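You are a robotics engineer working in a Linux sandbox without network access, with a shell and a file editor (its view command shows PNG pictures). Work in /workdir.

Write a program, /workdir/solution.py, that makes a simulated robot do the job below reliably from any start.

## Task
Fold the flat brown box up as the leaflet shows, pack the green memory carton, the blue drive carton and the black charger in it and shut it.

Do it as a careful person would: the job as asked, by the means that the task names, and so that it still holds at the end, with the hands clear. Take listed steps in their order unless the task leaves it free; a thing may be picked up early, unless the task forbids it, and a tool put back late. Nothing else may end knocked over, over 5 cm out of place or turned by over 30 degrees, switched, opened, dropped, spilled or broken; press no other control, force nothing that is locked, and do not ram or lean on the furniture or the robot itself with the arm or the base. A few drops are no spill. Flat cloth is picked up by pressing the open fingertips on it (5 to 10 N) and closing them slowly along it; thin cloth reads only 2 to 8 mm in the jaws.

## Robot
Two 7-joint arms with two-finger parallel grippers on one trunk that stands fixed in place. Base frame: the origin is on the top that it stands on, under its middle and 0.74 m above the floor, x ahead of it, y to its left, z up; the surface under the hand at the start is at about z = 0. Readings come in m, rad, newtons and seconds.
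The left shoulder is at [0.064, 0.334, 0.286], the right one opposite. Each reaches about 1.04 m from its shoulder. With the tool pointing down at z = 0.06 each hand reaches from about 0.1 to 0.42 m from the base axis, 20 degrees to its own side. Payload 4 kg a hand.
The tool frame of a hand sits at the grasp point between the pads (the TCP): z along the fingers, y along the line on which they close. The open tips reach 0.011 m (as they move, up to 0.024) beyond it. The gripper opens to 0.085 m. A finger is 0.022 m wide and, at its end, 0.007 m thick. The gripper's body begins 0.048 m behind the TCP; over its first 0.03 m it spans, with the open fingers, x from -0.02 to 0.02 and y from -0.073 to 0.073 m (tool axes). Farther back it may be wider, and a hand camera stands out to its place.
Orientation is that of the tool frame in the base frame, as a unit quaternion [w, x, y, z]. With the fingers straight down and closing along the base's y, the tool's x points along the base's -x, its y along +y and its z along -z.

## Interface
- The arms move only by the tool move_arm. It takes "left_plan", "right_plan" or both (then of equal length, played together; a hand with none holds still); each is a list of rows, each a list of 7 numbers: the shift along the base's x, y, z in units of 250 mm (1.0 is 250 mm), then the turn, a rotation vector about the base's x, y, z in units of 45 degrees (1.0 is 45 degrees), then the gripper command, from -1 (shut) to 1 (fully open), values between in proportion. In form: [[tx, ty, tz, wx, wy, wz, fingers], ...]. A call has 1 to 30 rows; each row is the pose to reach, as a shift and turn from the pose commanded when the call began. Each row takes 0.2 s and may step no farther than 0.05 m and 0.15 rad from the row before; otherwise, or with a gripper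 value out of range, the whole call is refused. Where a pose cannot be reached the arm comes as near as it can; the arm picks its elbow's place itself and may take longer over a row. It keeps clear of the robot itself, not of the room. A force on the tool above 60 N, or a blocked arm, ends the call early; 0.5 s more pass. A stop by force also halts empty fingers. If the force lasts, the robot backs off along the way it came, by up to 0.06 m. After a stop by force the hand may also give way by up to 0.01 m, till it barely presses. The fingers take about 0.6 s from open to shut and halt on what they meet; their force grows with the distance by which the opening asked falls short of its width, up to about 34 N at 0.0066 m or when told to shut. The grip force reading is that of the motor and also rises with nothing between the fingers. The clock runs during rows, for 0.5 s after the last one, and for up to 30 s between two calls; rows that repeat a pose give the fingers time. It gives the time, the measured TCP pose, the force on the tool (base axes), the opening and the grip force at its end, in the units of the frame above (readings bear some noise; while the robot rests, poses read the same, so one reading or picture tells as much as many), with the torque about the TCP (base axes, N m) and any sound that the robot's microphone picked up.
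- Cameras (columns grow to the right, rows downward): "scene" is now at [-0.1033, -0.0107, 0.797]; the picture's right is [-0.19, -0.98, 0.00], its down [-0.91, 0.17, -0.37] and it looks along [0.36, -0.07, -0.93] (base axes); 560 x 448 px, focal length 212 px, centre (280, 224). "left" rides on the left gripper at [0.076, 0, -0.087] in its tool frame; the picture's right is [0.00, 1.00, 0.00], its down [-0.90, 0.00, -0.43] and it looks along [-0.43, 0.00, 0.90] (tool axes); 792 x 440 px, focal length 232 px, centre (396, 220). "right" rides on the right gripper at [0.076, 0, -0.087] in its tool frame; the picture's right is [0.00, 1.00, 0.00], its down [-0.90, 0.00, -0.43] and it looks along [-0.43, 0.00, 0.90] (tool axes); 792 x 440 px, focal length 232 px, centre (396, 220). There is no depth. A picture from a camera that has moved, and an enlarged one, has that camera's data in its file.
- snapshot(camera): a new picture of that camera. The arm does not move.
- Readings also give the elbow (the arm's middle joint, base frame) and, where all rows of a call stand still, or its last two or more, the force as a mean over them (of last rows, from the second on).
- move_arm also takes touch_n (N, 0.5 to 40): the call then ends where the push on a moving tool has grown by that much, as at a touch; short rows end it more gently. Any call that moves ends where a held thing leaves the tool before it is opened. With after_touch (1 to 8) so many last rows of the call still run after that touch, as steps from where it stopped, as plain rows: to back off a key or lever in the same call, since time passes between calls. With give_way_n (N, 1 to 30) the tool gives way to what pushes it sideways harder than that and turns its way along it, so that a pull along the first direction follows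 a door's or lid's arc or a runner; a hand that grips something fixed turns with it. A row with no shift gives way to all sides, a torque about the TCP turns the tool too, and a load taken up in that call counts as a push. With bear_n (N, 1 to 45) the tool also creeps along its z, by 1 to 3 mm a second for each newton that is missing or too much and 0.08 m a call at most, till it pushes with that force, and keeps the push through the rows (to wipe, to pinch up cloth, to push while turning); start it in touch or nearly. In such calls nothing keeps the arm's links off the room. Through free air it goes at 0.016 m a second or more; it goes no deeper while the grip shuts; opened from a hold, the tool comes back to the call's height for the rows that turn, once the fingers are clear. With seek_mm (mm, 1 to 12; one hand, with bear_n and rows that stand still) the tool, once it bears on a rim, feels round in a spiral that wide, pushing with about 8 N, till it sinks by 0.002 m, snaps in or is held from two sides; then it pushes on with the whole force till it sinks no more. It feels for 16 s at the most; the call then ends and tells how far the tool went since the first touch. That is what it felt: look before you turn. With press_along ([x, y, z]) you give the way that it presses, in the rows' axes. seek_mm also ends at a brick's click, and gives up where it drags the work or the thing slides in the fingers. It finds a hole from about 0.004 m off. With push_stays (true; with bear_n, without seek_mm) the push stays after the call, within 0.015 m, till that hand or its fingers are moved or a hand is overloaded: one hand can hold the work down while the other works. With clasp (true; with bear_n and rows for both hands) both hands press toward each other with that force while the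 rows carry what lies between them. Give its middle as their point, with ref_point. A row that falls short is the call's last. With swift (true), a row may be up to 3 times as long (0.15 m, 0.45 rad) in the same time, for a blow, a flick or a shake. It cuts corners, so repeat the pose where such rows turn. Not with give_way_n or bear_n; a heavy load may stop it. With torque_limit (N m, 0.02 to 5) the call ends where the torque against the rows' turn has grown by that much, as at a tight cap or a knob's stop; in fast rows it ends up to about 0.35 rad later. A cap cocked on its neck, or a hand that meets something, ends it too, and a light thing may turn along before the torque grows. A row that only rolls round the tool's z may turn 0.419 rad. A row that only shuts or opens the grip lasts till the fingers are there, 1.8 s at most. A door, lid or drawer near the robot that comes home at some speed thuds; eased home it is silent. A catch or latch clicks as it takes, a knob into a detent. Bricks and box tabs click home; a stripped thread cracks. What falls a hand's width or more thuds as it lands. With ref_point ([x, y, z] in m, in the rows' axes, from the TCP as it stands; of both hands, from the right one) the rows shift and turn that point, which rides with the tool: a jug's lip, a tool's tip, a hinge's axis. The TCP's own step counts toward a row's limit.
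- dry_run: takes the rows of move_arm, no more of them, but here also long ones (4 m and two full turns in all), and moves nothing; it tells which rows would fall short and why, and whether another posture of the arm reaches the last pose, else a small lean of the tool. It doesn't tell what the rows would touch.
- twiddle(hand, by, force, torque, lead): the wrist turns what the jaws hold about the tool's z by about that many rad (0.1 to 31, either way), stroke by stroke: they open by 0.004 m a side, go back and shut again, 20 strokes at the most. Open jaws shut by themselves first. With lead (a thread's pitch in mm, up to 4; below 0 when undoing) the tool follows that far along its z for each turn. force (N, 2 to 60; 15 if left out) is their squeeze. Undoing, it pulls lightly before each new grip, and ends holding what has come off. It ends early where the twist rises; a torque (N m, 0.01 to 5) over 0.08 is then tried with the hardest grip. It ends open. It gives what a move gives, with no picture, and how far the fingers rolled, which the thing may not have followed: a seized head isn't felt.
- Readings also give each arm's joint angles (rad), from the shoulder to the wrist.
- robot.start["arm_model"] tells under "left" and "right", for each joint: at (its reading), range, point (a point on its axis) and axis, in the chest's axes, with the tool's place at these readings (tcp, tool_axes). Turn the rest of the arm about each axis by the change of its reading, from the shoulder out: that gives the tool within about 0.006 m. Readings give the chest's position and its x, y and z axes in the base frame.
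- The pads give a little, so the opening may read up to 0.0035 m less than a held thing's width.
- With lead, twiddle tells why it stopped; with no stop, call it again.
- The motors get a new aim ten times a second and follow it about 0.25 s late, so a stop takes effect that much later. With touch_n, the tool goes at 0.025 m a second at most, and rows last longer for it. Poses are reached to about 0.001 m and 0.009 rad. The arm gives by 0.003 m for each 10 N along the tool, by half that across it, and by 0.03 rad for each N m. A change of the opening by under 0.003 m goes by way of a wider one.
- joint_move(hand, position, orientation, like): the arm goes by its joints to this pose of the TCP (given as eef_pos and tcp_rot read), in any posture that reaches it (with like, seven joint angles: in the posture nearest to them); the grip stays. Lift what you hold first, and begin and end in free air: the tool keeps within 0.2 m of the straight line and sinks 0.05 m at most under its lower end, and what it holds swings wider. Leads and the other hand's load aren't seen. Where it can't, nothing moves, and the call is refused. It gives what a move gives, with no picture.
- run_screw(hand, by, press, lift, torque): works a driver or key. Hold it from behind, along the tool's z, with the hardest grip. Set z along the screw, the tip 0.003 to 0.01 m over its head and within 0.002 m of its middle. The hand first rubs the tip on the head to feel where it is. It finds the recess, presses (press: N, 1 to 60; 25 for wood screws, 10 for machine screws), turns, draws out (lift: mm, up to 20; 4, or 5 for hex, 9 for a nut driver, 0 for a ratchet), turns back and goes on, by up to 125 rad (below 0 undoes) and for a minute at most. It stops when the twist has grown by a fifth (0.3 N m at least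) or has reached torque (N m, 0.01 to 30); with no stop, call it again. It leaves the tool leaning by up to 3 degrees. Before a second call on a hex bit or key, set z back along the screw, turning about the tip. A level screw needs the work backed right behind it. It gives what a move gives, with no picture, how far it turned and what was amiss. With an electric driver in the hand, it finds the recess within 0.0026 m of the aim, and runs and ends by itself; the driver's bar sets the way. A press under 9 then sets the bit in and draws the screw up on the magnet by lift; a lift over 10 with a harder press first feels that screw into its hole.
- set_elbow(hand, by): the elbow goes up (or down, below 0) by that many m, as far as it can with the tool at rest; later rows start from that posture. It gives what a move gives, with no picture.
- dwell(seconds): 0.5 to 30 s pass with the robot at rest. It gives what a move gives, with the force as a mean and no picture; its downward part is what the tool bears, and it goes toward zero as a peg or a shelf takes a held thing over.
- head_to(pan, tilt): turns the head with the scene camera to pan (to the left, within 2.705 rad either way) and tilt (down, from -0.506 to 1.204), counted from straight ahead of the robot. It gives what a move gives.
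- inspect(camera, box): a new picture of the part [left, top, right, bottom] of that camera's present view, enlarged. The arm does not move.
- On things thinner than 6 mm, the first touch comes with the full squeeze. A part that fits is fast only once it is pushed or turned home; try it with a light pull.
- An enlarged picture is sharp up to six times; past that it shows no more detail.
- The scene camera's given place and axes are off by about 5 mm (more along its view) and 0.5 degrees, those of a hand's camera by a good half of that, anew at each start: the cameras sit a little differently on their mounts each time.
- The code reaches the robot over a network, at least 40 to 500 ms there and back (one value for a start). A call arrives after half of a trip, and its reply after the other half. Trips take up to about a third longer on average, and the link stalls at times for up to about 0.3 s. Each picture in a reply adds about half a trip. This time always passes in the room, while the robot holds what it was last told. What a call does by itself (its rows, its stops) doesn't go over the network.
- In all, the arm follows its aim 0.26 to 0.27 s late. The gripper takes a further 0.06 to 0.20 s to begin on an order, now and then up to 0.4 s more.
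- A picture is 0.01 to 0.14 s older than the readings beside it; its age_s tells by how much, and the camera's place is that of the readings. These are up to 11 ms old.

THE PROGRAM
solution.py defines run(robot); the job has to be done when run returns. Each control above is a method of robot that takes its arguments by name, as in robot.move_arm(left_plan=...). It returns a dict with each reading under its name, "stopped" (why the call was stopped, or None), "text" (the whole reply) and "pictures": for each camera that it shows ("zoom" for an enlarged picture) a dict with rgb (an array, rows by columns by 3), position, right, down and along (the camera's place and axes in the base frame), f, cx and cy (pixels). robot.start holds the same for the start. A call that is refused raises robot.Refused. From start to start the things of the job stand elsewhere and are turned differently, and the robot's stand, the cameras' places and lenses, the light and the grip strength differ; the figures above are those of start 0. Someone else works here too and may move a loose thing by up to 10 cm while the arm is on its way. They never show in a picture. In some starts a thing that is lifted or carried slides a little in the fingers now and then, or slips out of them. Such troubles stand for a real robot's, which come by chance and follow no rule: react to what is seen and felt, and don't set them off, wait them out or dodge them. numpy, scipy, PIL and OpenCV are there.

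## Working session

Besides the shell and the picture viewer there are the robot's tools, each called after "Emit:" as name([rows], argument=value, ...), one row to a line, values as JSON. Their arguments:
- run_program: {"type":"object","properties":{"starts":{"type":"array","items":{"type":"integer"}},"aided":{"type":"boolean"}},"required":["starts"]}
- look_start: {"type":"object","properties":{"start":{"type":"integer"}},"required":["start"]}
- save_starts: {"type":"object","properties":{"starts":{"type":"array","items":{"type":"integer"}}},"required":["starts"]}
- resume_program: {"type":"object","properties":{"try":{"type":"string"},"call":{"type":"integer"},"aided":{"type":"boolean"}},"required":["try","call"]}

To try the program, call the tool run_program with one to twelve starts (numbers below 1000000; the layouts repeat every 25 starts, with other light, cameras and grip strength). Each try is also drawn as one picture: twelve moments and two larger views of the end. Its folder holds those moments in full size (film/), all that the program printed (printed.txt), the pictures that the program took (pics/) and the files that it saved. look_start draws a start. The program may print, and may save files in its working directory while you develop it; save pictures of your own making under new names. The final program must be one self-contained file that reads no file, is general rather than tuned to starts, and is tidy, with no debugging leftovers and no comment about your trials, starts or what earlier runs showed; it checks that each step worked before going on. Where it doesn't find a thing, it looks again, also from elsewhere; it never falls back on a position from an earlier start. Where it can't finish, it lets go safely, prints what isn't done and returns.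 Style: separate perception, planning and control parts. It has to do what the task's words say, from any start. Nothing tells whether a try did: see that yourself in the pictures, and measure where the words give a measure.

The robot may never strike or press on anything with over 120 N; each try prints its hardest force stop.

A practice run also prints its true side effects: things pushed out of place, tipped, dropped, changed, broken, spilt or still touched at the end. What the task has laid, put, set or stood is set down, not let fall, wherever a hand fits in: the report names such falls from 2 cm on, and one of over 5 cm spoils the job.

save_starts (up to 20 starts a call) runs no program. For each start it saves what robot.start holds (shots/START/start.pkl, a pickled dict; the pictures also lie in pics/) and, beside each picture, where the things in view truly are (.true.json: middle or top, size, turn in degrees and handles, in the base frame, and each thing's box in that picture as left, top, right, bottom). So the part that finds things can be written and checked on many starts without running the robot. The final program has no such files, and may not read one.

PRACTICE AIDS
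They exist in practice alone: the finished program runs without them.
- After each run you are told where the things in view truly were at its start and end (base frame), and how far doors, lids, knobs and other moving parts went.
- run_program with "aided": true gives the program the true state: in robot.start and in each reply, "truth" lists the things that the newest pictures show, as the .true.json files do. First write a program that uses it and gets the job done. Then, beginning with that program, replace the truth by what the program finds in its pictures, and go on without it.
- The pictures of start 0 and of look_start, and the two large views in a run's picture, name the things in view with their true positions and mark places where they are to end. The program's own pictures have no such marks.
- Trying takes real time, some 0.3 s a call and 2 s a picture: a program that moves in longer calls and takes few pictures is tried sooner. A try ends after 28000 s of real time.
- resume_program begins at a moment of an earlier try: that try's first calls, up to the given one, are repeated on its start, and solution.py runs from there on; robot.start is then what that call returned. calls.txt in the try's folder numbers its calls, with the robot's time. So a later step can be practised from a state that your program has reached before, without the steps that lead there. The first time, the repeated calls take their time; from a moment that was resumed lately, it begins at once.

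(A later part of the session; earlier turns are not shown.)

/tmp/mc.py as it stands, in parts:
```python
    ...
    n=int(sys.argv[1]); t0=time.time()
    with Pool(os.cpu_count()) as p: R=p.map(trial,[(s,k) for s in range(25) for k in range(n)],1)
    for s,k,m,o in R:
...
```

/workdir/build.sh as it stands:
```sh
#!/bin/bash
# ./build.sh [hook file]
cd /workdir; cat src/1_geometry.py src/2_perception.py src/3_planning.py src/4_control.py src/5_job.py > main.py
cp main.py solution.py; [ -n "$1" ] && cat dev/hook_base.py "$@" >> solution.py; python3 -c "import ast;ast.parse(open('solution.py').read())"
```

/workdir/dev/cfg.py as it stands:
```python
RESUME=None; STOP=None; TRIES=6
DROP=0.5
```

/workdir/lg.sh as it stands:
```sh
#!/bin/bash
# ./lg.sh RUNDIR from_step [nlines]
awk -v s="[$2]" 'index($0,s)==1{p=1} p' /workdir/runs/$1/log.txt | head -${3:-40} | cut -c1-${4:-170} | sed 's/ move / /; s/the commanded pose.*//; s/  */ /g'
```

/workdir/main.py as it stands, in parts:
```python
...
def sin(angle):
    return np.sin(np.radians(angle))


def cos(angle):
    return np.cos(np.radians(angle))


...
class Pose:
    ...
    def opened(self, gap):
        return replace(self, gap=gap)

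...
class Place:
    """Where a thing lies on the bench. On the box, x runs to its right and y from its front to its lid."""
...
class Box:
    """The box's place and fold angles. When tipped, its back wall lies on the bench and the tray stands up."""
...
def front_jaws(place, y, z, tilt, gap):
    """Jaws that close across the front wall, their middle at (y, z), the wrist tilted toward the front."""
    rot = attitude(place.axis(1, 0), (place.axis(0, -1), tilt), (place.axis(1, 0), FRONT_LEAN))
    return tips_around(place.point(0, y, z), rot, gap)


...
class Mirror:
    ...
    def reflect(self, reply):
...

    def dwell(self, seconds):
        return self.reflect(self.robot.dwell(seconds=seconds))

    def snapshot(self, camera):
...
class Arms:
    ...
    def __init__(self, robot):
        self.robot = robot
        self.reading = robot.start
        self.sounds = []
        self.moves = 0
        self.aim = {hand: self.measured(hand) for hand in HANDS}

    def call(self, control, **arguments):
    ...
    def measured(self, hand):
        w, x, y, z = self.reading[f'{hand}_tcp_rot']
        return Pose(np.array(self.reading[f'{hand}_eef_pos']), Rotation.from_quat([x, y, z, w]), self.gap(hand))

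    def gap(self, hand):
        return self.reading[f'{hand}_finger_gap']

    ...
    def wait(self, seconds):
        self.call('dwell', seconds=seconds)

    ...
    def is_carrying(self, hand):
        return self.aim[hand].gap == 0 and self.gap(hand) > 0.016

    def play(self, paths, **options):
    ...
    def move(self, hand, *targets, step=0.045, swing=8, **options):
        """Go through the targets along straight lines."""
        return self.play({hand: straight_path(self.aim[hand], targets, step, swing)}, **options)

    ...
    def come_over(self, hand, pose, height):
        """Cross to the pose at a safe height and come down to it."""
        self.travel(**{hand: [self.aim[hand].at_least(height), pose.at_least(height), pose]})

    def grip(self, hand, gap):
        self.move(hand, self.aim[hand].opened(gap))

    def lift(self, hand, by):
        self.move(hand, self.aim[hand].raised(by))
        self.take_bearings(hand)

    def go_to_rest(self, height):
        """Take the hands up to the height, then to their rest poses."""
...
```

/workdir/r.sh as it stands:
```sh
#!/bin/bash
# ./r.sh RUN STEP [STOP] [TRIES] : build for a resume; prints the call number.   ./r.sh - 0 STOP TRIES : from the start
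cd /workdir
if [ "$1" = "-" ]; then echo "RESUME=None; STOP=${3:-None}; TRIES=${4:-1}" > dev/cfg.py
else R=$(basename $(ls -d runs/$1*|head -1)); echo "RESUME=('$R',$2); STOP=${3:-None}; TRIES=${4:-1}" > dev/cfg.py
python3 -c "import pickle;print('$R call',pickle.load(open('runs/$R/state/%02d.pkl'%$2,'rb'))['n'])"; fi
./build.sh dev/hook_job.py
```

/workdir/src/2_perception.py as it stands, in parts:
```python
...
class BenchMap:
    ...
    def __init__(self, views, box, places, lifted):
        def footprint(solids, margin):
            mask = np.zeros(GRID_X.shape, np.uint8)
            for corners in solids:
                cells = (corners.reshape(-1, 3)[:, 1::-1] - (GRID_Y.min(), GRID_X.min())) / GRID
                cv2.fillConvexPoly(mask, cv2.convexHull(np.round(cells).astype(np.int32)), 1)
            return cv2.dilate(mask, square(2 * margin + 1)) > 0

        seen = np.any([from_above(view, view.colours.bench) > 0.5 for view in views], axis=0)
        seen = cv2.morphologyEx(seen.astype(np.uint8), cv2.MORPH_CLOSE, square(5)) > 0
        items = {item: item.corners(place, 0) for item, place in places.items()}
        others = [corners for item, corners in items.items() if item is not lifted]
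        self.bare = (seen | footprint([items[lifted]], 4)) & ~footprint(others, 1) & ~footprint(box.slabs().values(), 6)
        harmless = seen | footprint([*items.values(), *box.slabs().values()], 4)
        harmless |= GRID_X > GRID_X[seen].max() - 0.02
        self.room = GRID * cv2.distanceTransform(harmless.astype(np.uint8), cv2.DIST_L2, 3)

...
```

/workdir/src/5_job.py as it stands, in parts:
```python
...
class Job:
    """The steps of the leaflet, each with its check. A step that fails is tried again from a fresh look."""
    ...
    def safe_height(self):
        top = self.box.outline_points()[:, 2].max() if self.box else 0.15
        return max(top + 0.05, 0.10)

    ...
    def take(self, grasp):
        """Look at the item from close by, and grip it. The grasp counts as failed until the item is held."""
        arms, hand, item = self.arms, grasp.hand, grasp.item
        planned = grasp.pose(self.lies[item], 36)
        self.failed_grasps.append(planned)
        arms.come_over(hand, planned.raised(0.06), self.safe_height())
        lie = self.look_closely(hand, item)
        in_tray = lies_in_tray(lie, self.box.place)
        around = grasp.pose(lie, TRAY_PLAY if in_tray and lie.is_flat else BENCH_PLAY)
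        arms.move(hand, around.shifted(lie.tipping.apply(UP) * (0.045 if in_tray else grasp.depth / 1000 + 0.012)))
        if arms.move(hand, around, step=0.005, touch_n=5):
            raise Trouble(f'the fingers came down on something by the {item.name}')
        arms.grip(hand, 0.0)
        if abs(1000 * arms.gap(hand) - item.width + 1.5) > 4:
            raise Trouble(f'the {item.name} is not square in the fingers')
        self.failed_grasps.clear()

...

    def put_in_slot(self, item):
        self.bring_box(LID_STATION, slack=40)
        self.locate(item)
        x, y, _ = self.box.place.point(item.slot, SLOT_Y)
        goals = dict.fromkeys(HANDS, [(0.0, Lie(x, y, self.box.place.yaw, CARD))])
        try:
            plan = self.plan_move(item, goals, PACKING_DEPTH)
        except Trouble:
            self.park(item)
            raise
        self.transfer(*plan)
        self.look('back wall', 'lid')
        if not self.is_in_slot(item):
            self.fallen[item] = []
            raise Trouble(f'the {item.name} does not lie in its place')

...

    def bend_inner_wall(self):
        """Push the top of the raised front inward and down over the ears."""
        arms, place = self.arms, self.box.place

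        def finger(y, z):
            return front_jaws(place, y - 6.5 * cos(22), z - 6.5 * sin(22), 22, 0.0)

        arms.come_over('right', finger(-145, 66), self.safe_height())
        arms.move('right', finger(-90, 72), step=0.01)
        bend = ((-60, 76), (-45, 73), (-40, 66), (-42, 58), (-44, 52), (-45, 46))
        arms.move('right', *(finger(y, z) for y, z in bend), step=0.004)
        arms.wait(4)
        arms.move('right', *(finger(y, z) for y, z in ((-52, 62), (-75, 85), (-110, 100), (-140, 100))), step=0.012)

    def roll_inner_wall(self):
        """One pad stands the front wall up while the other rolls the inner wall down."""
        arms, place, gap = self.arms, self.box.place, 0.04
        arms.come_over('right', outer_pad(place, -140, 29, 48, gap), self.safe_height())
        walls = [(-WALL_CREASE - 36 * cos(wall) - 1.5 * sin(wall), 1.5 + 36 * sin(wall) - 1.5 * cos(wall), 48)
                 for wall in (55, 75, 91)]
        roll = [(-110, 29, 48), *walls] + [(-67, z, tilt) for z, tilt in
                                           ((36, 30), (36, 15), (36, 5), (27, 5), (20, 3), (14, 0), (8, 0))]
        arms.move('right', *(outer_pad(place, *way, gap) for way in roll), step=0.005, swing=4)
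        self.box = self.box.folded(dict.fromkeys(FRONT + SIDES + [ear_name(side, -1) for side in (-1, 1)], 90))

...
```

```bash
cd /workdir; ./lg.sh 065_start117 9 16 170 | tail -8; echo; ./lg.sh 065_start124 10 20 200 | tail -12; echo; cat runs/065_start124/printed.txt runs/065_start123/printed.txt runs/065_start101/printed.txt | cut -c1-170
```

```text
 #184 look (239,-38,0.2) err 0.7,-0.4,0.2 ls 75/74 lfe 94/82 rs 72/82 rfe 88/68
185 hold:1781 l[247,1,41] F[-1,1,0] g0.0 | [0.238, -0.038] 0.0 
186 hold:1781 l[247,2,29] F[0,-1,1] g0.0 stopped in row 7 (left hand): the force on the tool changed by as much | [0.238, -0.038] 0.0 
187 hold:1781 l[247,2,29] F[-1,0,14] g0.0 | [0.238, -0.038] 0.0 
190 wedge:1787 r[247,-220,28] F[0,0,0] g0.0 | [0.238, -0.038] 0.0 
191 wedge:1788 r[247,-219,24] F[-1,0,2] g0.0 | [0.238, -0.038] 0.0 
192 wedge:1791 r[246,-209,24] F[3,-13,1] g0.0 | [0.237, -0.037] 0.0 
193 dwel wedge:1792 l[247,2,28] F[0,5,36] g0.0 r[246,-209,24] F[2,-14,0] g0.0 | [0.237, -0.037] 0.0 

220 bend_inner_wall:1901 r[251,-197,120] F[0,1,0] g0.0 | [0.242, -0.043] 0.0 rfe=86 lfe=86 <54.1 38.8 1.5 tab -89.1,91.3> ff33
221 roll_inner_wall:1906 r[248,-186,59] F[0,0,0] g39.9 | [0.242, -0.043] 0.0 <54.1 38.8 1.5 tab -89.1,91.3> ff0
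222 roll_inner_wall:1911 r[250,-92,63] F[1,-6,20] g43.3 | [0.242, -0.043] 0.0 rfe=100 rs=87 lfe=100 ls=87 <91.0 72.2 27.4 tab -13.4,40.3> ff13
223 roll_inner_wall:1911 r[248,-92,34] F[-2,-8,16] g45.7 | [0.242, -0.043] 0.0 rfe=92 rs=90 lfe=92 ls=90 <90.6 98.4 56.4 tab -39.7,3.7> ff13
224 squeeze_front:1923 r[247,-94,34] F[-2,0,11] g44.9 | [0.242, -0.043] 0.0 rfe=90 lfe=90 <89.5 97.8 58.7 tab -41.0,3.7> ff25
225 squeeze_front:1923 r[247,-94,34] F[-2,1,1] g44.9 | [0.242, -0.043] 0.0 <89.1 97.8 59.3 tab -41.4,3.7> ff24
226 squeeze_front:1923 r[248,-95,37] F[-5,6,5] g42.4 | [0.242, -0.043] 0.0 <88.6 97.8 60.0 tab -42.0,3.7> ff25
227 squeeze_front:1923 r[250,-96,41] F[-3,2,6] g39.2 | [0.242, -0.043] 0.0 <88.6 97.6 60.4 tab -42.1,3.6> ff24
228 squeeze_front:1926 r[251,-98,45] F[-2,7,14] g34.8 | [0.242, -0.043] 0.0 <88.6 97.5 60.6 tab -42.2,3.6> ff27
229 squeeze_front:1928 r[252,-99,48] F[-1,0,19] g31.1 | [0.242, -0.043] 0.0 <88.6 97.4 60.7 tab -42.2,3.6> ff32
230 squeeze_front:1928 r[251,-103,45] F[0,-4,2] g18.0 stopped in row 1 (right hand): the held thing left the tool; the comma | [0.242, -0.043] 0.0 rs=89 ls=89 <89.1 86.2 76.3 tab -45.5,3.5> ff40
231 let_go:1599 r[251,-102,46] F[0,2,2] g34.7 | [0.242, -0.043] 0.0 <87.4 82.8 62.5 tab -33.5,11.2> ff1

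roll the inner wall over and latch it: a move was stopped: stopped in row 1 (right hand): the held thing left the tool; the commanded pose is now the measured one
pack the green memory carton: the fingers came down on something by the green memory carton
DROP black [ 43. 181. 210.] -> [ 46. 184.  15.] -149.0 0 #434
pack the black charger: forced
pack the black charger: the fingers came down on something by the green memory carton
pack the black charger: a move was stopped: stopped in row 16 (right hand): the held thing left the tool; the commanded pose is now the measured one
DONE t1252 r1182 {'iw': 90.0, 'bw': 88.8, 'l': 94.3, 'lf': 85.6}
pack the black charger: the black charger does not lie in its place
DONE t998 r891 {'iw': 90.9, 'bw': 87.2, 'l': 93.5, 'lf': 86.0}
clear the bench: the blue drive carton is not square in the fingers
DROP black [ 51. 265. 211.] -> [ 56. 263.  12.] -55.0 0 #395
pack the black charger: forced
DONE t915 r941 {'lf': 86.5, 'l': 93.5, 'bw': 89.5, 'iw': 90.6}
```

```bash
cd /workdir; ./lg.sh 065_start124 16 130 130 | grep -v 'go_to_rest\|look:1' | sed 's/| .*//' | head -100
```

```text
[16] #387 t878 r860 pack the green memory carton
388 take:1643 r[301,-376,89] F[0,0,0] g76.2 
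390 take:1647 r[304,-378,55] F[-1,0,0] g62.5 
391 take:1648 r[302,-377,37] F[0,0,2] g62.5 stopped in row 5 (right hand): the force on the tool changed by as muc 
392 let_go:1599 r[302,-376,37] F[0,0,0] g78.2 
393 let_go:1600 r[306,-377,88] F[0,0,0] g78.2 
394 let_go:1605 r[361,-270,209] F[0,0,-1] g0.0 
 #397 look (256,-115,-0.0) err 0.9,-0.3,-0.0 bw 38/40 l 3/-0
398 take:1643 r[311,-322,89] F[0,0,-1] g76.4 
400 take:1647 r[316,-322,53] F[0,1,0] g62.5 
401 take:1648 r[317,-324,31] F[0,0,0] g62.5 
402 take:1650 r[317,-323,31] F[-1,0,-1] g39.0 
403 set_down:1658 r[204,-112,94] F[0,0,0] g39.0 
404 set_down:1662 r[203,-111,38] F[0,0,-1] g39.0 stopped in row 13 (right hand): the force on the tool changed by as mu 
405 set_down:1665 r[203,-111,38] F[0,0,1] g48.9 
406 set_down:1666 r[203,-110,99] F[0,0,0] g48.9 
 #410 look (256,-115,-0.0) err 0.9,-0.3,-0.0 bw 38/40 l 3/-0
411 dwel l[362,267,210] F[1,-1,0] g0.0 r[361,-271,211] F[-1,0,0] g0.0 
[17] #411 t924 r898 pack the blue drive carton
412 take:1643 r[297,-445,89] F[-1,0,0] g72.3 
414 take:1647 r[300,-447,54] F[0,0,0] g58.5 
415 take:1648 r[300,-448,30] F[0,-1,0] g58.5 
416 take:1650 r[300,-447,31] F[1,1,0] g35.1 
417 set_down:1658 r[255,-115,90] F[0,0,0] g35.1 
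418 set_down:1662 r[258,-114,34] F[0,-1,2] g35.1 stopped in row 13 (right hand): the force on the tool changed by as mu 
419 set_down:1665 r[258,-114,34] F[0,0,0] g45.0 
420 set_down:1666 r[256,-114,94] F[0,0,0] g45.0 
 #424 look (256,-115,0.0) err 0.7,-0.3,0.0 bw 38/40 l 2/-0
425 dwel l[362,267,210] F[0,1,0] g0.0 r[361,-268,209] F[1,0,1] g0.2 
[18] #425 t953 r919 pack the black charger
426 take:1643 l[286,307,96] F[0,0,1] g78.4 
428 take:1647 l[284,307,61] F[0,0,0] g64.2 
429 take:1648 l[282,308,38] F[1,-1,-1] g64.2 
430 take:1650 l[283,308,39] F[0,0,0] g41.6 
431 drop:2163 l[297,66,212] F[0,0,-2] g41.6 
432 drop:2163 l[297,66,212] F[-1,0,-1] g54.4 
433 dwel drop:2163 l[297,66,212] F[0,0,0] g54.4 r[361,-268,209] F[1,0,0] g0.2 
435 let_go:1605 l[361,269,210] F[0,1,0] g0.2 
 #438 look (255,-111,-0.2) bw 20/20 l 1/-0 lf 67/55 tilt 21
439 take:1643 r[300,67,93] F[0,0,0] g78.5 
441 take:1647 r[300,66,63] F[0,-1,1] g64.5 
442 take:1648 r[299,67,30] F[0,1,0] g64.5 
443 take:1650 r[300,67,31] F[0,-1,2] g44.2 
444 set_down:1658 r[282,-376,86] F[0,0,-1] g43.1 
445 set_down:1662 r[283,-378,30] F[0,1,-1] g42.3 stopped in row 14 (right hand): the force on the tool changed by as mu 
446 set_down:1665 r[283,-378,30] F[0,0,0] g51.5 
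447 set_down:1666 r[282,-379,91] F[0,0,0] g51.5 
 #451 look (258,-105,1.1) err 1.0,0.2,0.1 bw 24/20 l -1/-2 lf 67/55
452 take:1643 r[202,-86,92] F[0,0,0] g76.1 
454 take:1647 r[204,-89,77] F[1,0,0] g52.1 
455 take:1648 r[205,-91,36] F[0,0,0] g52.1 stopped in row 10 (right hand): the force on the tool changed by as mu 
456 let_go:1599 r[206,-91,36] F[0,1,0] g67.8 
457 let_go:1600 r[204,-92,87] F[0,0,0] g67.8 
458 let_go:1605 r[360,-268,210] F[0,1,0] g0.1 
 #461 look (258,-105,1.0) err 1.2,0.4,0.0 bw 24/25 l -2/-2 lf 67/55
462 take:1643 r[204,-93,91] F[0,-1,0] g76.6 
464 take:1647 r[206,-90,79] F[0,-1,0] g52.2 
465 take:1648 r[205,-89,35] F[-1,-1,0] g52.2 
466 take:1650 r[205,-89,35] F[0,0,1] g39.3 
467 set_down:1658 r[204,-100,92] F[-1,0,-1] g39.3 
468 set_down:1662 r[205,-102,35] F[0,-1,2] g39.3 stopped in row 14 (right hand): the force on the tool changed by as mu 
469 set_down:1665 r[205,-101,35] F[0,0,0] g49.0 
470 set_down:1666 r[204,-101,94] F[0,0,0] g49.0 
 #475 look (258,-105,1.0) err 1.3,0.4,0.0 bw 25/25 l -2/-2 lf 67/56
476 take:1643 r[264,-91,93] F[0,0,0] g72.0 
478 take:1647 r[266,-92,78] F[-1,1,0] g48.0 
479 take:1648 r[268,-92,33] F[0,-1,0] g48.0 
480 take:1650 r[267,-92,34] F[-1,0,1] g35.1 
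481 set_down:1658 r[260,-103,92] F[0,0,-1] g35.1 
482 set_down:1662 r[258,-103,34] F[0,-1,1] g35.1 stopped in row 14 (right hand): the force on the tool changed by as mu 
483 set_down:1665 r[258,-103,34] F[0,0,0] g45.1 
484 set_down:1666 r[258,-102,94] F[0,0,0] g45.1 
 #488 look (258,-105,1.0) err 1.3,0.5,0.0 bw 24/25 l -1/-2 lf 67/56
489 take:1643 r[285,-375,95] F[0,1,0] g77.9 
491 take:1647 r[284,-378,60] F[0,0,0] g63.8 
492 take:1648 r[285,-378,38] F[0,0,0] g63.8 
493 take:1650 r[285,-378,38] F[0,0,0] g41.8 
494 set_down:1658 r[312,-125,102] F[-1,1,0] g0.3 stopped in row 16 (right hand): the held thing left the tool; the comm 
495 let_go:1605 r[359,-270,209] F[1,0,0] g0.3 
 #498 look (258,-100,1.6) err 0.8,-0.0,-0.4 bw 25/26 l -1/-2 lf 67/56
499 take:1643 r[307,-222,97] F[0,0,1] g77.8 
501 take:1647 r[308,-223,61] F[0,-1,0] g64.0 
502 take:1648 r[310,-223,38] F[0,1,0] g64.0 
503 take:1650 r[310,-223,38] F[0,1,0] g41.9 
504 set_down:1658 r[314,-104,100] F[-1,-1,-1] g41.9 
505 set_down:1662 r[313,-104,50] F[0,1,-2] g41.9 stopped in row 12 (right hand): the force on the tool changed by as mu 
506 set_down:1665 r[313,-104,50] F[0,0,0] g51.4 
507 set_down:1666 r[312,-104,111] F[0,1,0] g51.4 
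 #511 look (258,-100,1.7) err 0.8,0.2,-0.3 bw 25/26 l -1/-2 lf 67/56
512 dwel l[361,269,209] F[0,1,0] g0.2 r[360,-270,208] F[-1,0,-1] g0.0 
[19] #512 t1187 r1121 shut the lid
513 hold:1781 r[277,-176,88] F[-1,0,0] g0.0 
514 hold:1781 r[278,-178,71] F[0,-1,1] g0.0 stopped in row 8 (right hand): the force on the tool changed by as muc 
515 hold:1781 r[278,-178,70] F[-1,0,10] g0.0 
518 shut_lid:2042 l[249,157,80] F[0,0,0] g0.2 
519 shut_lid:2043 l[249,133,79] F[0,1,0] g0.2 
520 shut_lid:2044 l[255,-75,160] F[-1,1,0] g0.2 
521 shut_lid:2047 r[278,-238,85] F[0,-1,1] g0.0 
522 shut_lid:2049 r[273,-221,76] F[0,0,0] g0.0 
523 shut_lid:2050 l[254,-99,139] F[0,0,1] g0.2 
```

```bash
cd /workdir; grep -h -A3 'raise_front:187[0-9]' runs/065_start117/log.txt | head -0; awk '/^\[9\]/{p=1} /^\[10\]/{p=0} p' runs/065_start117/log.txt | grep raise_front | cut -c1-190 | sed 's/ move / /; s/the force on the tool changed by as much//' | head -14;  for r in runs/065_*; do awk '/^\[9\]/{p=1} /^\[10\]/{p=0} p' $r/log.txt | grep raise_front | sed -n 6,7p | cut -c1-120 | sed 's/ move raise_front//' | tr '\n' ' '; echo; done; cat /tmp/mc1.txt
```

```text
194 raise_front:1866 r[246,-188,66] F[0,-8,4] g0.0   | [0.237, -0.037] 0.0 iw=15 wt=39 fw=2
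195 dwel raise_front:1867 l[247,2,28] F[0,5,35] g0.0 r[246,-188,66] F[0,-7,4] g0.0   | [0.237, -0.037] 0.0 wt=41
196 raise_front:1868 r[245,-220,97] F[0,0,-1] g0.0   | [0.237, -0.037] 0.0 iw=0 wt=19 fw=-0
197 raise_front:1874 r[244,-224,100] F[1,0,-1] g43.5   | [0.237, -0.037] 0.0 
198 raise_front:1875 r[242,-222,36] F[0,0,-1] g43.5   | [0.237, -0.037] 0.0 
199 raise_front:1876 r[245,-186,38] F[0,-1,-1] g43.5 stopped in row 9 (right hand): the force on the tool changed by as muc  | [0.237, -0.037] 0.0 
216 raise_front:1866 r[246,-186,69] F[1,-4,2] g0.1   | [0.237, -0.037] 0.0 iw=10 wt=41 fw=8
217 dwel raise_front:1867 l[248,2,28] F[0,5,36] g0.0 r[246,-186,69] F[0,-5,1] g0.1   | [0.237, -0.037] 0.0 
218 raise_front:1868 r[246,-220,100] F[0,1,0] g0.1   | [0.237, -0.037] 0.0 iw=0 wt=20 fw=-0
219 raise_front:1874 r[243,-222,103] F[0,0,0] g44.3   | [0.237, -0.037] 0.0 
220 raise_front:1875 r[245,-222,37] F[0,0,1] g44.3   | [0.237, -0.037] 0.0 
221 raise_front:1876 r[244,-182,38] F[0,-2,0] g44.3   | [0.237, -0.037] 0.0 fw=2
222 raise_front:1878 r[244,-180,39] F[0,4,1] g6.9   | [0.237, -0.037] 0.0 iw=11 wt=36
223 raise_front:1879 r[246,-96,96] F[0,-6,-6] g3.0   | [0.238, -0.038] 0.0 rfe=95 iw=-6 wt=10 fw=92 rs=77 lfe=94
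197:1876 l[248,186,37] F[0,0,-1] g44.4   | [0.243, 0.04] -180.0 wt=18 198:1878 l[247,184,38] F[0,-4,2] g6.6   | [0.243, 0.04] -180.0 fw=2 wt=32 iw=15 

197:1876 r[245,-182,37] F[0,-1,0] g43.6   | [0.24, -0.038] 0.0 wt=21 fw=2 198:1878 r[244,-180,38] F[0,3,1] g6.2   | [0.24, -0.038] 0.0 iw=12 wt=36 
197:1876 r[244,-184,37] F[0,-1,0] g43.8   | [0.239, -0.039] 0.0  198:1878 r[244,-182,38] F[1,2,1] g6.5   | [0.239, -0.04] 0.0 iw=14 wt=34 fw=2 
199:1876 r[245,-186,38] F[0,-1,-1] g43.5 stopped in row 9 (right hand): the force on the tool changed b 216:1866 r[246,-186,69] F[1,-4,2] g0.1   | [0.237, -0.037] 0.0 iw=10 wt=41 fw=8 
199:1876 r[245,-183,37] F[0,-1,0] g43.7   | [0.241, -0.039] 0.0 fw=2 200:1878 r[245,-181,38] F[1,3,1] g7.0   | [0.241, -0.039] 0.0 iw=14 wt=33 
201:1876 r[245,-185,37] F[0,-1,0] g43.2   | [0.24, -0.04] 0.0 fw=2 202:1878 r[244,-182,38] F[1,4,0] g7.1   | [0.24, -0.041] 0.0 iw=12 wt=36 
198:1876 r[247,-185,37] F[0,0,0] g43.7   | [0.242, -0.041] 0.0  199:1878 r[246,-184,38] F[0,4,1] g6.1   | [0.242, -0.042] 0.0 iw=14 wt=33 fw=3 
```

```bash
cd /workdir; python3 - <<'E'
p='src/4_control.py'; s=open(p).read()
s=s.replace('''        self.moves = 0
''','''        self.moves = 0
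        self.laden = set()
''')
s=s.replace('''        return self.aim[hand].gap == 0 and self.gap(hand) > 0.016
''','''        return hand in self.laden and self.aim[hand].gap == 0 and self.gap(hand) > 0.016
''')
s=s.replace('''    def grip(self, hand, gap):
        self.move(hand, self.aim[hand].opened(gap))
''','''    def grip(self, hand, gap):
        self.laden.discard(hand)
        self.move(hand, self.aim[hand].opened(gap))

    def grip_item(self, hand):
        self.grip(hand, 0.0)
        self.laden.add(hand)
''')
s=s.replace('''    def dwell(self, seconds):
        return self.reflect(self.robot.dwell(seconds=seconds))
''','''    def dwell(self, seconds):
        return self.reflect(self.robot.dwell(seconds=seconds))
''')
open(p,'w').write(s)
p='src/5_job.py'; s=open(p).read()
s=s.replace('''        arms.grip(hand, 0.0)
        if abs(1000 * arms.gap(hand) - item.width''','''        arms.grip_item(hand)
        if abs(1000 * arms.gap(hand) - item.width''')
old=s[s.index('    def bend_inner_wall'):s.index('    def roll_inner_wall')]
new='''    def bend_inner_wall(self):
        """Push the top of the raised front inward and down over the ears.

        While the crease is stiff, the ears may hold the fingers up; it is then bent once more.
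        """
        arms, place = self.arms, self.box.place

        def fingers(*points):
            return [front_jaws(place, y - 6.5 * cos(22), z - 6.5 * sin(22), 22, 0.0) for y, z in points]

        bend = fingers((-60, 76), (-45, 73), (-40, 66), (-42, 58), (-44, 52), (-45, 46))
        for _ in range(2):
            arms.come_over('right', *fingers((-145, 66)), self.safe_height())
            arms.move('right', *fingers((-90, 72)), step=0.01)
            arms.move('right', *bend, step=0.004)
            arms.wait(4)
            held_up = arms.measured('right').pos[2] - bend[-1].pos[2]
            arms.move('right', *fingers((-52, 62), (-75, 85), (-110, 100), (-140, 100)), step=0.012)
            if held_up < 0.0085:
                return

'''
s=s.replace(old,new)
s=s.replace('''    def put_in_slot(self, item):
''','''    def put_in_slot(self, item):
        self.packed.discard(item)
''')
open(p,'w').write(s)
E
./build.sh; python3 -c "
from main import *
print(front_jaws(Place(.24,-.04,0),-45-6.5*cos(22),46-6.5*sin(22),22,0.).pos)
print(Job.safe_height(type('J',(),{'box':Box(Place(.24,-.04,0),{'front wall':52,'wall top':15})})()))"; cat /tmp/mc1.txt
```

```text
[ 0.24656742 -0.10010216  0.06504611]
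0.13362412553304995
```

```bash
sleep 120; cat /tmp/mc1.txt; ps aux | grep mc.py | head -3
```

```text
0 0  blu:r l0->0.32,-0.38,-90 bla:l l40->0.37,0.35,0 bla:l l4->0.30,0.37,-90 gre:l l0->0.32,0.45,-90 Pgre:l l0 Pblu:r l0 Pbla:l l4
1 0  blu:r l20->0.29,-0.38,-90 bla:l l4->0.30,0.31,-90 Pblu:r l8 Pbla:l l4
2 0  bla:l l20->0.30,0.38,-90 gre:r l4->0.30,-0.38,-90 blu:r l-8->0.30,-0.45,90 Pgre:r l4 Pblu:r l0 Pbla:l l4
3 0  blu:r l-32->0.30,-0.38,90 bla:l l44->0.30,0.31,-90 gre:r l-20->0.36,-0.45,90 Pgre:r l-4 Pblu:r l-4 Pbla:l l4
4 0  bla:l l-4->0.30,0.31,90 gre:r l-28->0.30,-0.38,90 blu:r l24->0.29,-0.45,-90 Pgre:r l-4 Pblu:r l4 Pbla:l l-4
5 0  bla:l l-20->0.30,0.34,90 blu:r l-20->0.30,-0.38,90 gre:r l40->0.29,-0.47,-45 Pgre:r l4 Pblu:r l-4 Pbla:l l-4
6 0  gre:r l-32->0.30,-0.38,90 bla:l l-8->0.30,0.31,90 blu:r l24->0.35,-0.45,-90 Pgre:r l-4 Pblu:r l0 Pbla:l l-4
7 0  bla:l l-32->0.30,0.31,90 gre:r l-28->0.30,-0.38,90 blu:r l40->0.31,-0.45,-90 Pgre:r l-4 Pblu:r l0 Pbla:l l-4
8 0  bla:l l36->0.30,0.36,0 blu:r l-8->0.32,-0.38,90 gre:r l28->0.39,-0.45,0 Pgre:r l0 Pblu:r l0 Pbla:l l16
9 0  gre:r l-32->0.30,-0.38,90 blu:r l24->0.31,-0.45,-90 Pgre:r l-4 Pblu:r l0 Pbla:l l12
10 0  gre:r l4->0.30,-0.38,-90 blu:r l-28->0.31,-0.45,90 bla:l l24->0.30,0.31,-90 Pgre:r l4 Pblu:r l0 Pbla:l l4
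11 0  blu:r l-4->0.30,-0.38,90 bla:l l20->0.29,0.31,-90 gre:r l-28->0.29,-0.45,90 Pgre:r l0 Pblu:r l-4 Pbla:l l8
12 0  bla:l l-4->0.30,0.31,90 gre:r l8->0.30,-0.38,-90 blu:r l-24->0.36,-0.45,90 Pgre:r l4 Pblu:r l0 Pbla:l l-4
13 0  bla:l l-28->0.30,0.35,90 gre:r l16->0.30,-0.38,-90 blu:r l-24->0.31,-0.45,90 Pgre:r l4 Pblu:r l0 Pbla:l l-4
14 0  gre:r l4->0.30,-0.38,-90 blu:r l24->0.35,-0.46,-90 bla:l l28->0.30,0.31,-90 Pgre:r l4 Pblu:r l0 Pbla:l l4
15 0  gre:r l-8->0.30,-0.38,90 blu:r l-24->0.35,-0.45,90 bla:l l32->0.30,0.31,-90 Pgre:r l-4 Pblu:r l0 Pbla:l l4
16 0  gre:r l32->0.28,-0.42,-90 bla:l l-20->0.30,0.31,90 blu:r l32->0.30,-0.49,-90 Pgre:r l4 Pblu:r l0 Pbla:l l-4
17 0  bla:l l20->0.30,0.31,-90 gre:r l40->0.30,-0.38,-90 blu:r l12->0.30,-0.45,-90 Pgre:r l4 Pblu:r l0 Pbla:l l4
18 0  blu:r l-28->0.36,-0.40,0 bla:l l24->0.29,0.31,-90 gre:r l-44->0.29,-0.40,-180 Pgre:r l8 Pblu:r l0 Pbla:l l8
19 0  blu:r l-20->0.30,-0.38,90 bla:l l24->0.30,0.31,-90 gre:r l36->0.31,-0.53,-90 Pgre:r l4 Pblu:r l-4 Pbla:l l4
20 0  blu:r l0->0.35,-0.38,-90 bla:l l28->0.29,0.31,-90 Pgre:r l-4 Pblu:r l0 Pbla:l l8
21 0  gre:r l-16->0.30,-0.38,90 blu:r l-40->0.31,-0.45,90 bla:l l8->0.30,0.31,-90 Pgre:r l-4 Pblu:r l0 Pbla:l l4
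22 0  gre:r l-12->0.30,-0.38,90 blu:r l-32->0.32,-0.45,90 bla:l l-28->0.30,0.31,90 Pgre:r l-4 Pblu:r l0 Pbla:l l-4
23 0  gre:r l-4->0.30,-0.38,90 bla:l l-28->0.30,0.31,90 blu:r l40->0.30,-0.45,-90 Pgre:r l-4 Pblu:r l0 Pbla:l l-4
24 0  gre:r l20->0.30,-0.38,-90 bla:l l28->0.30,0.31,-90 blu:r l20->0.30,-0.50,-90 Pgre:r l4 Pblu:r l0 Pbla:l l4
0 25 166.96927547454834
agent     9663  0.0  0.0   4320  2592 ?        S    08:21   0:00 grep mc.py
```

```bash
cd /workdir; sed -i 's/~footprint(box.slabs().values(), 6)/~footprint(box.slabs().values(), 9)/' src/2_perception.py; ./r.sh - 0 None 6; echo "DROP=0.35" >> dev/cfg.py; cat dev/cfg.py
sed -i 's/Pool(os.cpu_count())/Pool(1)/' /tmp/mc.py; (OMP_NUM_THREADS=1 nice -n 19 timeout 3000 python3 /tmp/mc.py 6 > /tmp/mc6.txt 2>&1 &)
```

```text
RESUME=None; STOP=None; TRIES=6
DROP=0.35
```

Emit:
run_program(starts=[100,105,133,143,120,116,121,124,107,103], aided=true)

```text
start 100: the program ran to its end; ended at 965 s after 442 calls; force stops 0; side effects: blue drive carton was let fall 3 cm into its place; picture: runs/066_start100/film.png
truly, at the start (base frame, m): flat brown box middle [0.151, -0.158, 0.002], turned -84.0 degrees; green memory carton middle [0.135, 0.138, 0.009], turned 39.0 degrees; flat brown box inside top [0.153, -0.158, 0.003], turned -84.0 degrees; blue drive carton middle [0.324, 0.077, 0.009], turned -166.0 degrees; black charger middle [0.166, -0.354, 0.012], turned -40.0 degrees; hole punch lever middle [0.52, -0.591, 0.058], turned to -0.0 degrees (shut 0.0, open 16.0); leaflet middle [0.533, -0.133, 0.133], turned -87.0 degrees; flat brown box left lid wing middle [0.314, -0.026, 0.002], turned to 0.0 degrees (shut 90.0, open 0.0); flat brown box lid flap middle [0.402, -0.131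, 0.002], turned to 0.0 degrees (shut 90.0, open 0.0); rubber stamp middle [0.56, -0.45, 0.039], turned -110.0 degrees; hole punch middle [0.53, -0.59, 0.019], turned -82.0 degrees; flat brown box lid middle [0.323, -0.139, 0.002], turned to -0.0 degrees (shut 90.0, open 0.0); flat brown box left back ear middle [0.226, -0.025, 0.002], turned to 0.0 degrees (shut 90.0, open 0.0); flat brown box back wall middle [0.24, -0.148, 0.002], turned to -0.0 degrees (shut 90.0, open 0.0); flat brown box right lid wing middle [0.338, -0.252, 0.002], turned to 0.0 degrees (shut 90.0, open 0.0); flat brown box left side middle [0.138, -0.035, 0.002], turned to 0.0 degrees (shut 90.0, open 0.0)
truly, at the end (base frame, m): flat brown box middle [0.251, 0.122, 0.002], turned -179.0 degrees; green memory carton middle [0.196, 0.119, 0.012], turned -178.0 degrees; flat brown box inside top [0.251, 0.12, 0.003], turned -179.0 degrees; blue drive carton middle [0.258, 0.145, 0.036], turned -12.0 degrees; black charger middle [0.299, -0.392, 0.012], turned 0.0 degrees; flat brown box wall top middle [0.249, 0.186, 0.046], turned to 91.5 degrees (shut 90.0, open 0.0); flat brown box front wall middle [0.249, 0.189, 0.024], turned to 89.4 degrees (shut 90.0, open 0.0); flat brown box inner wall middle [0.249, 0.182, 0.024], turned to 87.6 degrees (shut 90.0, open 0.0); flat brown box left side middle [0.352, 0.124, 0.024], turned to 90.2 degrees (shut 90.0, open 0.0); small screwdriver middle [0.231, 0.439, 0.076], turned -90.0 degrees; flat brown box lid flap middle [0.255, -0.066, 0.133], turned to 54.0 degrees (shut 90.0, open 0.0); leaflet middle [0.533, -0.133, 0.133], turned -87.0 degrees; duct tape middle [0.53, 0.31, 0.024], turned -90.0 degrees; flat brown box left back ear middle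 [0.328, 0.06, 0.024], turned to 89.1 degrees (shut 90.0, open 0.0); flat brown box left lid wing middle [0.352, -0.011, 0.088], turned to 87.3 degrees (shut 90.0, open 0.0); screwdriver stand middle [0.23, 0.44, 0.023], turned -90.0 degrees
truly, parts that move: hole punch lever turns from 0 (shut) to 16 (open) degrees: -0 at the start, -0 to -0 on the way, -0 at the end; flat brown box left lid wing turns from 90 (shut) to 0 (open) degrees: 0 at the start, 0 to 148.4 on the way, 87.3 at the end; flat brown box lid flap turns from 90 (shut) to 0 (open) degrees: 0 at the start, 0 to 110 on the way, 54 at the end; flat brown box lid turns from 90 (shut) to 0 (open) degrees: -0 at the start, -0.2 to 1.7 on the way, -0.1 at the end; flat brown box left back ear turns from 90 (shut) to 0 (open) degrees: 0 at the start, -0.9 to 153.8 on the way, 89.1 at the end; flat brown box back wall turns from 90 (shut) to 0 (open) degrees: -0 at the start, -0.2 to 47.9 on the way, 42.7 at the end; flat brown box right lid wing turns from 90 (shut) to 0 (open) degrees: 0 at the start, 0 to 152.1 on the way, 89.7 at the end; flat brown box left side turns from 90 (shut) to 0 (open) degrees: 0 at the start, 0 to 134.6 on the way, 90.2 at the end
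DROP blue  [ 11. -34.  94.] -> [  9. -23.  36.] -12.0 33 #399
pack the blue drive carton: forced
pack the blue drive carton: the blue drive carton does not lie as it did
pack the blue drive carton: the blue drive carton does not lie as it did
pack the blue drive carton: the blue drive carton does not lie as it did
pack the blue drive carton: the blue drive carton does not lie as it did
pack the blue drive carton: the blue drive carton does not lie as it did
FAILED at 17

start 105: the program ran to its end; ended at 901 s after 459 calls; force stops 0; side effects: none; picture: runs/066_start105/film.png
truly, at the start (base frame, m): flat brown box middle [0.161, -0.072, 0.002], turned -106.0 degrees; green memory carton middle [0.093, 0.216, 0.009], turned -78.0 degrees; flat brown box inside top [0.163, -0.072, 0.003], turned -106.0 degrees; blue drive carton middle [0.215, 0.265, 0.009], turned 70.0 degrees; black charger middle [0.239, -0.31, 0.012], turned 141.0 degrees; leaflet middle [0.534, 0.045, 0.133], turned -87.0 degrees; rubber stamp middle [0.56, -0.35, 0.039], turned -110.0 degrees; flat brown box lid flap middle [0.404, -0.143, 0.002], turned to 0.0 degrees (shut 90.0, open 0.0); flat brown box lid middle [0.327, -0.12, 0.002], turned to -0.0 degrees (shut 90.0, open 0.0); flat brown box right lid wing middle [0.298, -0.23, 0.002], turned to 0.0 degrees (shut 90.0, open 0.0); hole punch lever middle [0.52, -0.492, 0.058], turned to -0.0 degrees (shut 0.0, open 16.0); flat brown box left lid wing middle [0.362, -0.012, 0.002], turned to 0.0 degrees (shut 90.0, open 0.0); flat brown box left back ear middle [0.281, 0.022, 0.002], turned to 0.0 degrees (shut 90.0, open 0.0); hole punch middle [0.53, -0.49, 0.019], turned -82.0 degrees; flat brown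 box back wall middle [0.247, -0.097, 0.002], turned to -0.0 degrees (shut 90.0, open 0.0); duct tape middle [0.53, 0.41, 0.024], turned -90.0 degrees
truly, at the end (base frame, m): flat brown box inside top [0.252, 0.121, 0.003], turned 180.0 degrees; flat brown box wall top middle [0.253, 0.186, 0.047], turned to 90.2 degrees (shut 90.0, open 0.0); flat brown box front wall middle [0.253, 0.189, 0.024], turned to 89.3 degrees (shut 90.0, open 0.0); flat brown box inner wall middle [0.253, 0.182, 0.024], turned to 88.9 degrees (shut 90.0, open 0.0); flat brown box lid flap middle [0.253, 0.178, 0.022], turned to 84.4 degrees (shut 90.0, open 0.0); flat brown box left side middle [0.354, 0.122, 0.024], turned to 90.3 degrees (shut 90.0, open 0.0); flat brown box left lid wing middle [0.349, 0.117, 0.026], turned to 91.5 degrees (shut 90.0, open 0.0); flat brown box lid middle [0.252, 0.116, 0.043], turned to 95.2 degrees (shut 90.0, open 0.0); rubber stamp middle [0.56, -0.35, 0.039], turned -110.0 degrees; duct tape middle [0.53, 0.41, 0.024], turned -90.0 degrees; flat brown box back wall middle [0.252, 0.055, 0.024], turned to 87.8 degrees (shut 90.0, open 0.0); leaflet middle [0.534, 0.045, 0.133], turned -87.0 degrees; hole punch lever middle [0.52, -0.492, 0.058], turned to -0.0 degrees (shut 0.0, open 16.0); flat brown box right lid wing middle [0.156, 0.118, 0.026], turned to 91.0 degrees (shut 90.0, open 0.0); flat brown box right side middle [0.151, 0.123, 0.024], turned to 89.7 degrees (shut 90.0, open 0.0); small screwdriver middle [0.231, 0.539, 0.076], turned -90.0 degrees
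truly, parts that move: flat brown box lid flap turns from 90 (shut) to 0 (open) degrees: 0 at the start, 0 to 110.7 on the way, 84.4 at the end; flat brown box lid turns from 90 (shut) to 0 (open) degrees: -0 at the start, -0.2 to 95.2 on the way, 95.2 at the end; flat brown box right lid wing turns from 90 (shut) to 0 (open) degrees: 0 at the start, 0 to 154.9 on the way, 91 at the end; hole punch lever turns from 0 (shut) to 16 (open) degrees: -0 at the start, -0 to -0 on the way, -0 at the end; flat brown box left lid wing turns from 90 (shut) to 0 (open) degrees: 0 at the start, -0.1 to 156.2 on the way, 91.5 at the end; flat brown box left back ear turns from 90 (shut) to 0 (open) degrees: 0 at the start, -7.8 to 154 on the way, 89.6 at the end; flat brown box back wall turns from 90 (shut) to 0 (open) degrees: -0 at the start, -0.1 to 90.6 on the way, 87.8 at the end; flat brown box right back ear turns from 90 (shut) to 0 (open) degrees: 0 at the start, -5.6 to 148.1 on the way, 89.4 at the end
pack the black charger: the black charger does not lie in its place
DONE t900 r930 {'lf': 84.4, 'l': 95.2, 'bw': 87.8, 'iw': 88.9}

start 133: the program ran to its end; ended at 916 s after 459 calls; force stops 0; side effects: none; picture: runs/066_start133/film.png
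truly, at the start (base frame, m): flat brown box middle [0.146, -0.141, 0.002], turned -87.0 degrees; green memory carton middle [0.13, 0.224, 0.009], turned -96.0 degrees; flat brown box inside top [0.148, -0.141, 0.003], turned -87.0 degrees; blue drive carton middle [0.181, 0.129, 0.009], turned 79.0 degrees; black charger middle [0.203, -0.407, 0.012], turned 162.0 degrees; leaflet middle [0.529, -0.175, 0.133], turned -91.0 degrees; hole punch lever middle [0.52, -0.592, 0.058], turned to -0.0 degrees (shut 0.0, open 16.0); rubber stamp middle [0.56, -0.45, 0.039], turned -110.0 degrees; hole punch middle [0.53, -0.59, 0.019], turned -82.0 degrees; flat brown box lid flap middle [0.399, -0.129, 0.002], turned to 0.0 degrees (shut 90.0, open 0.0); flat brown box left lid wing middle [0.317, -0.019, 0.002], turned to 0.0 degrees (shut 90.0, open 0.0); flat brown box lid middle [0.319, -0.133, 0.002], turned to -0.0 degrees (shut 90.0, open 0.0); flat brown box right lid wing middle [0.327, -0.246, 0.002], turned to 0.0 degrees (shut 90.0, open 0.0); flat brown box right back ear middle [0.241, -0.261, 0.002], turned to 0.0 degrees (shut 90.0, open 0.0); flat brown box back wall middle [0.236, -0.137, 0.002], turned to -0.0 degrees (shut 90.0, open 0.0); flat brown box left back ear middle [0.229, -0.013, 0.002], turned to 0.0 degrees (shut 90.0, open 0.0)
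truly, at the end (base frame, m): flat brown box middle [0.252, 0.119, 0.002], turned -180.0 degrees; green memory carton middle [0.198, 0.117, 0.012], turned -179.0 degrees; flat brown box inside top [0.252, 0.118, 0.003], turned -180.0 degrees; blue drive carton middle [0.266, 0.165, 0.045], turned 9.0 degrees; black charger middle [0.303, -0.372, 0.012], turned -180.0 degrees; flat brown box left front ear middle [0.325, 0.183, 0.024], turned to 89.6 degrees (shut 90.0, open 0.0); flat brown box wall top middle [0.252, 0.183, 0.047], turned to 89.6 degrees (shut 90.0, open 0.0); leaflet middle [0.529, -0.175, 0.133], turned -91.0 degrees; flat brown box front wall middle [0.252, 0.186, 0.024], turned to 89.3 degrees (shut 90.0, open 0.0); flat brown box inner wall middle [0.252, 0.179, 0.025], turned to 89.4 degrees (shut 90.0, open 0.0); flat brown box lid flap middle [0.253, -0.08, 0.121], turned to 58.0 degrees (shut 90.0, open 0.0); small screwdriver middle [0.231, 0.439, 0.076], turned -90.0 degrees; flat brown box left side middle [0.354, 0.12, 0.024], turned to 90.1 degrees (shut 90.0, open 0.0); duct tape middle [0.53, 0.31, 0.024], turned -90.0 degrees; flat brown box left lid wing middle [0.349, -0.024, 0.081], turned to 94.5 degrees (shut 90.0, open 0.0); flat brown box left back ear middle [0.328, 0.056, 0.024], turned to 88.4 degrees (shut 90.0, open 0.0)
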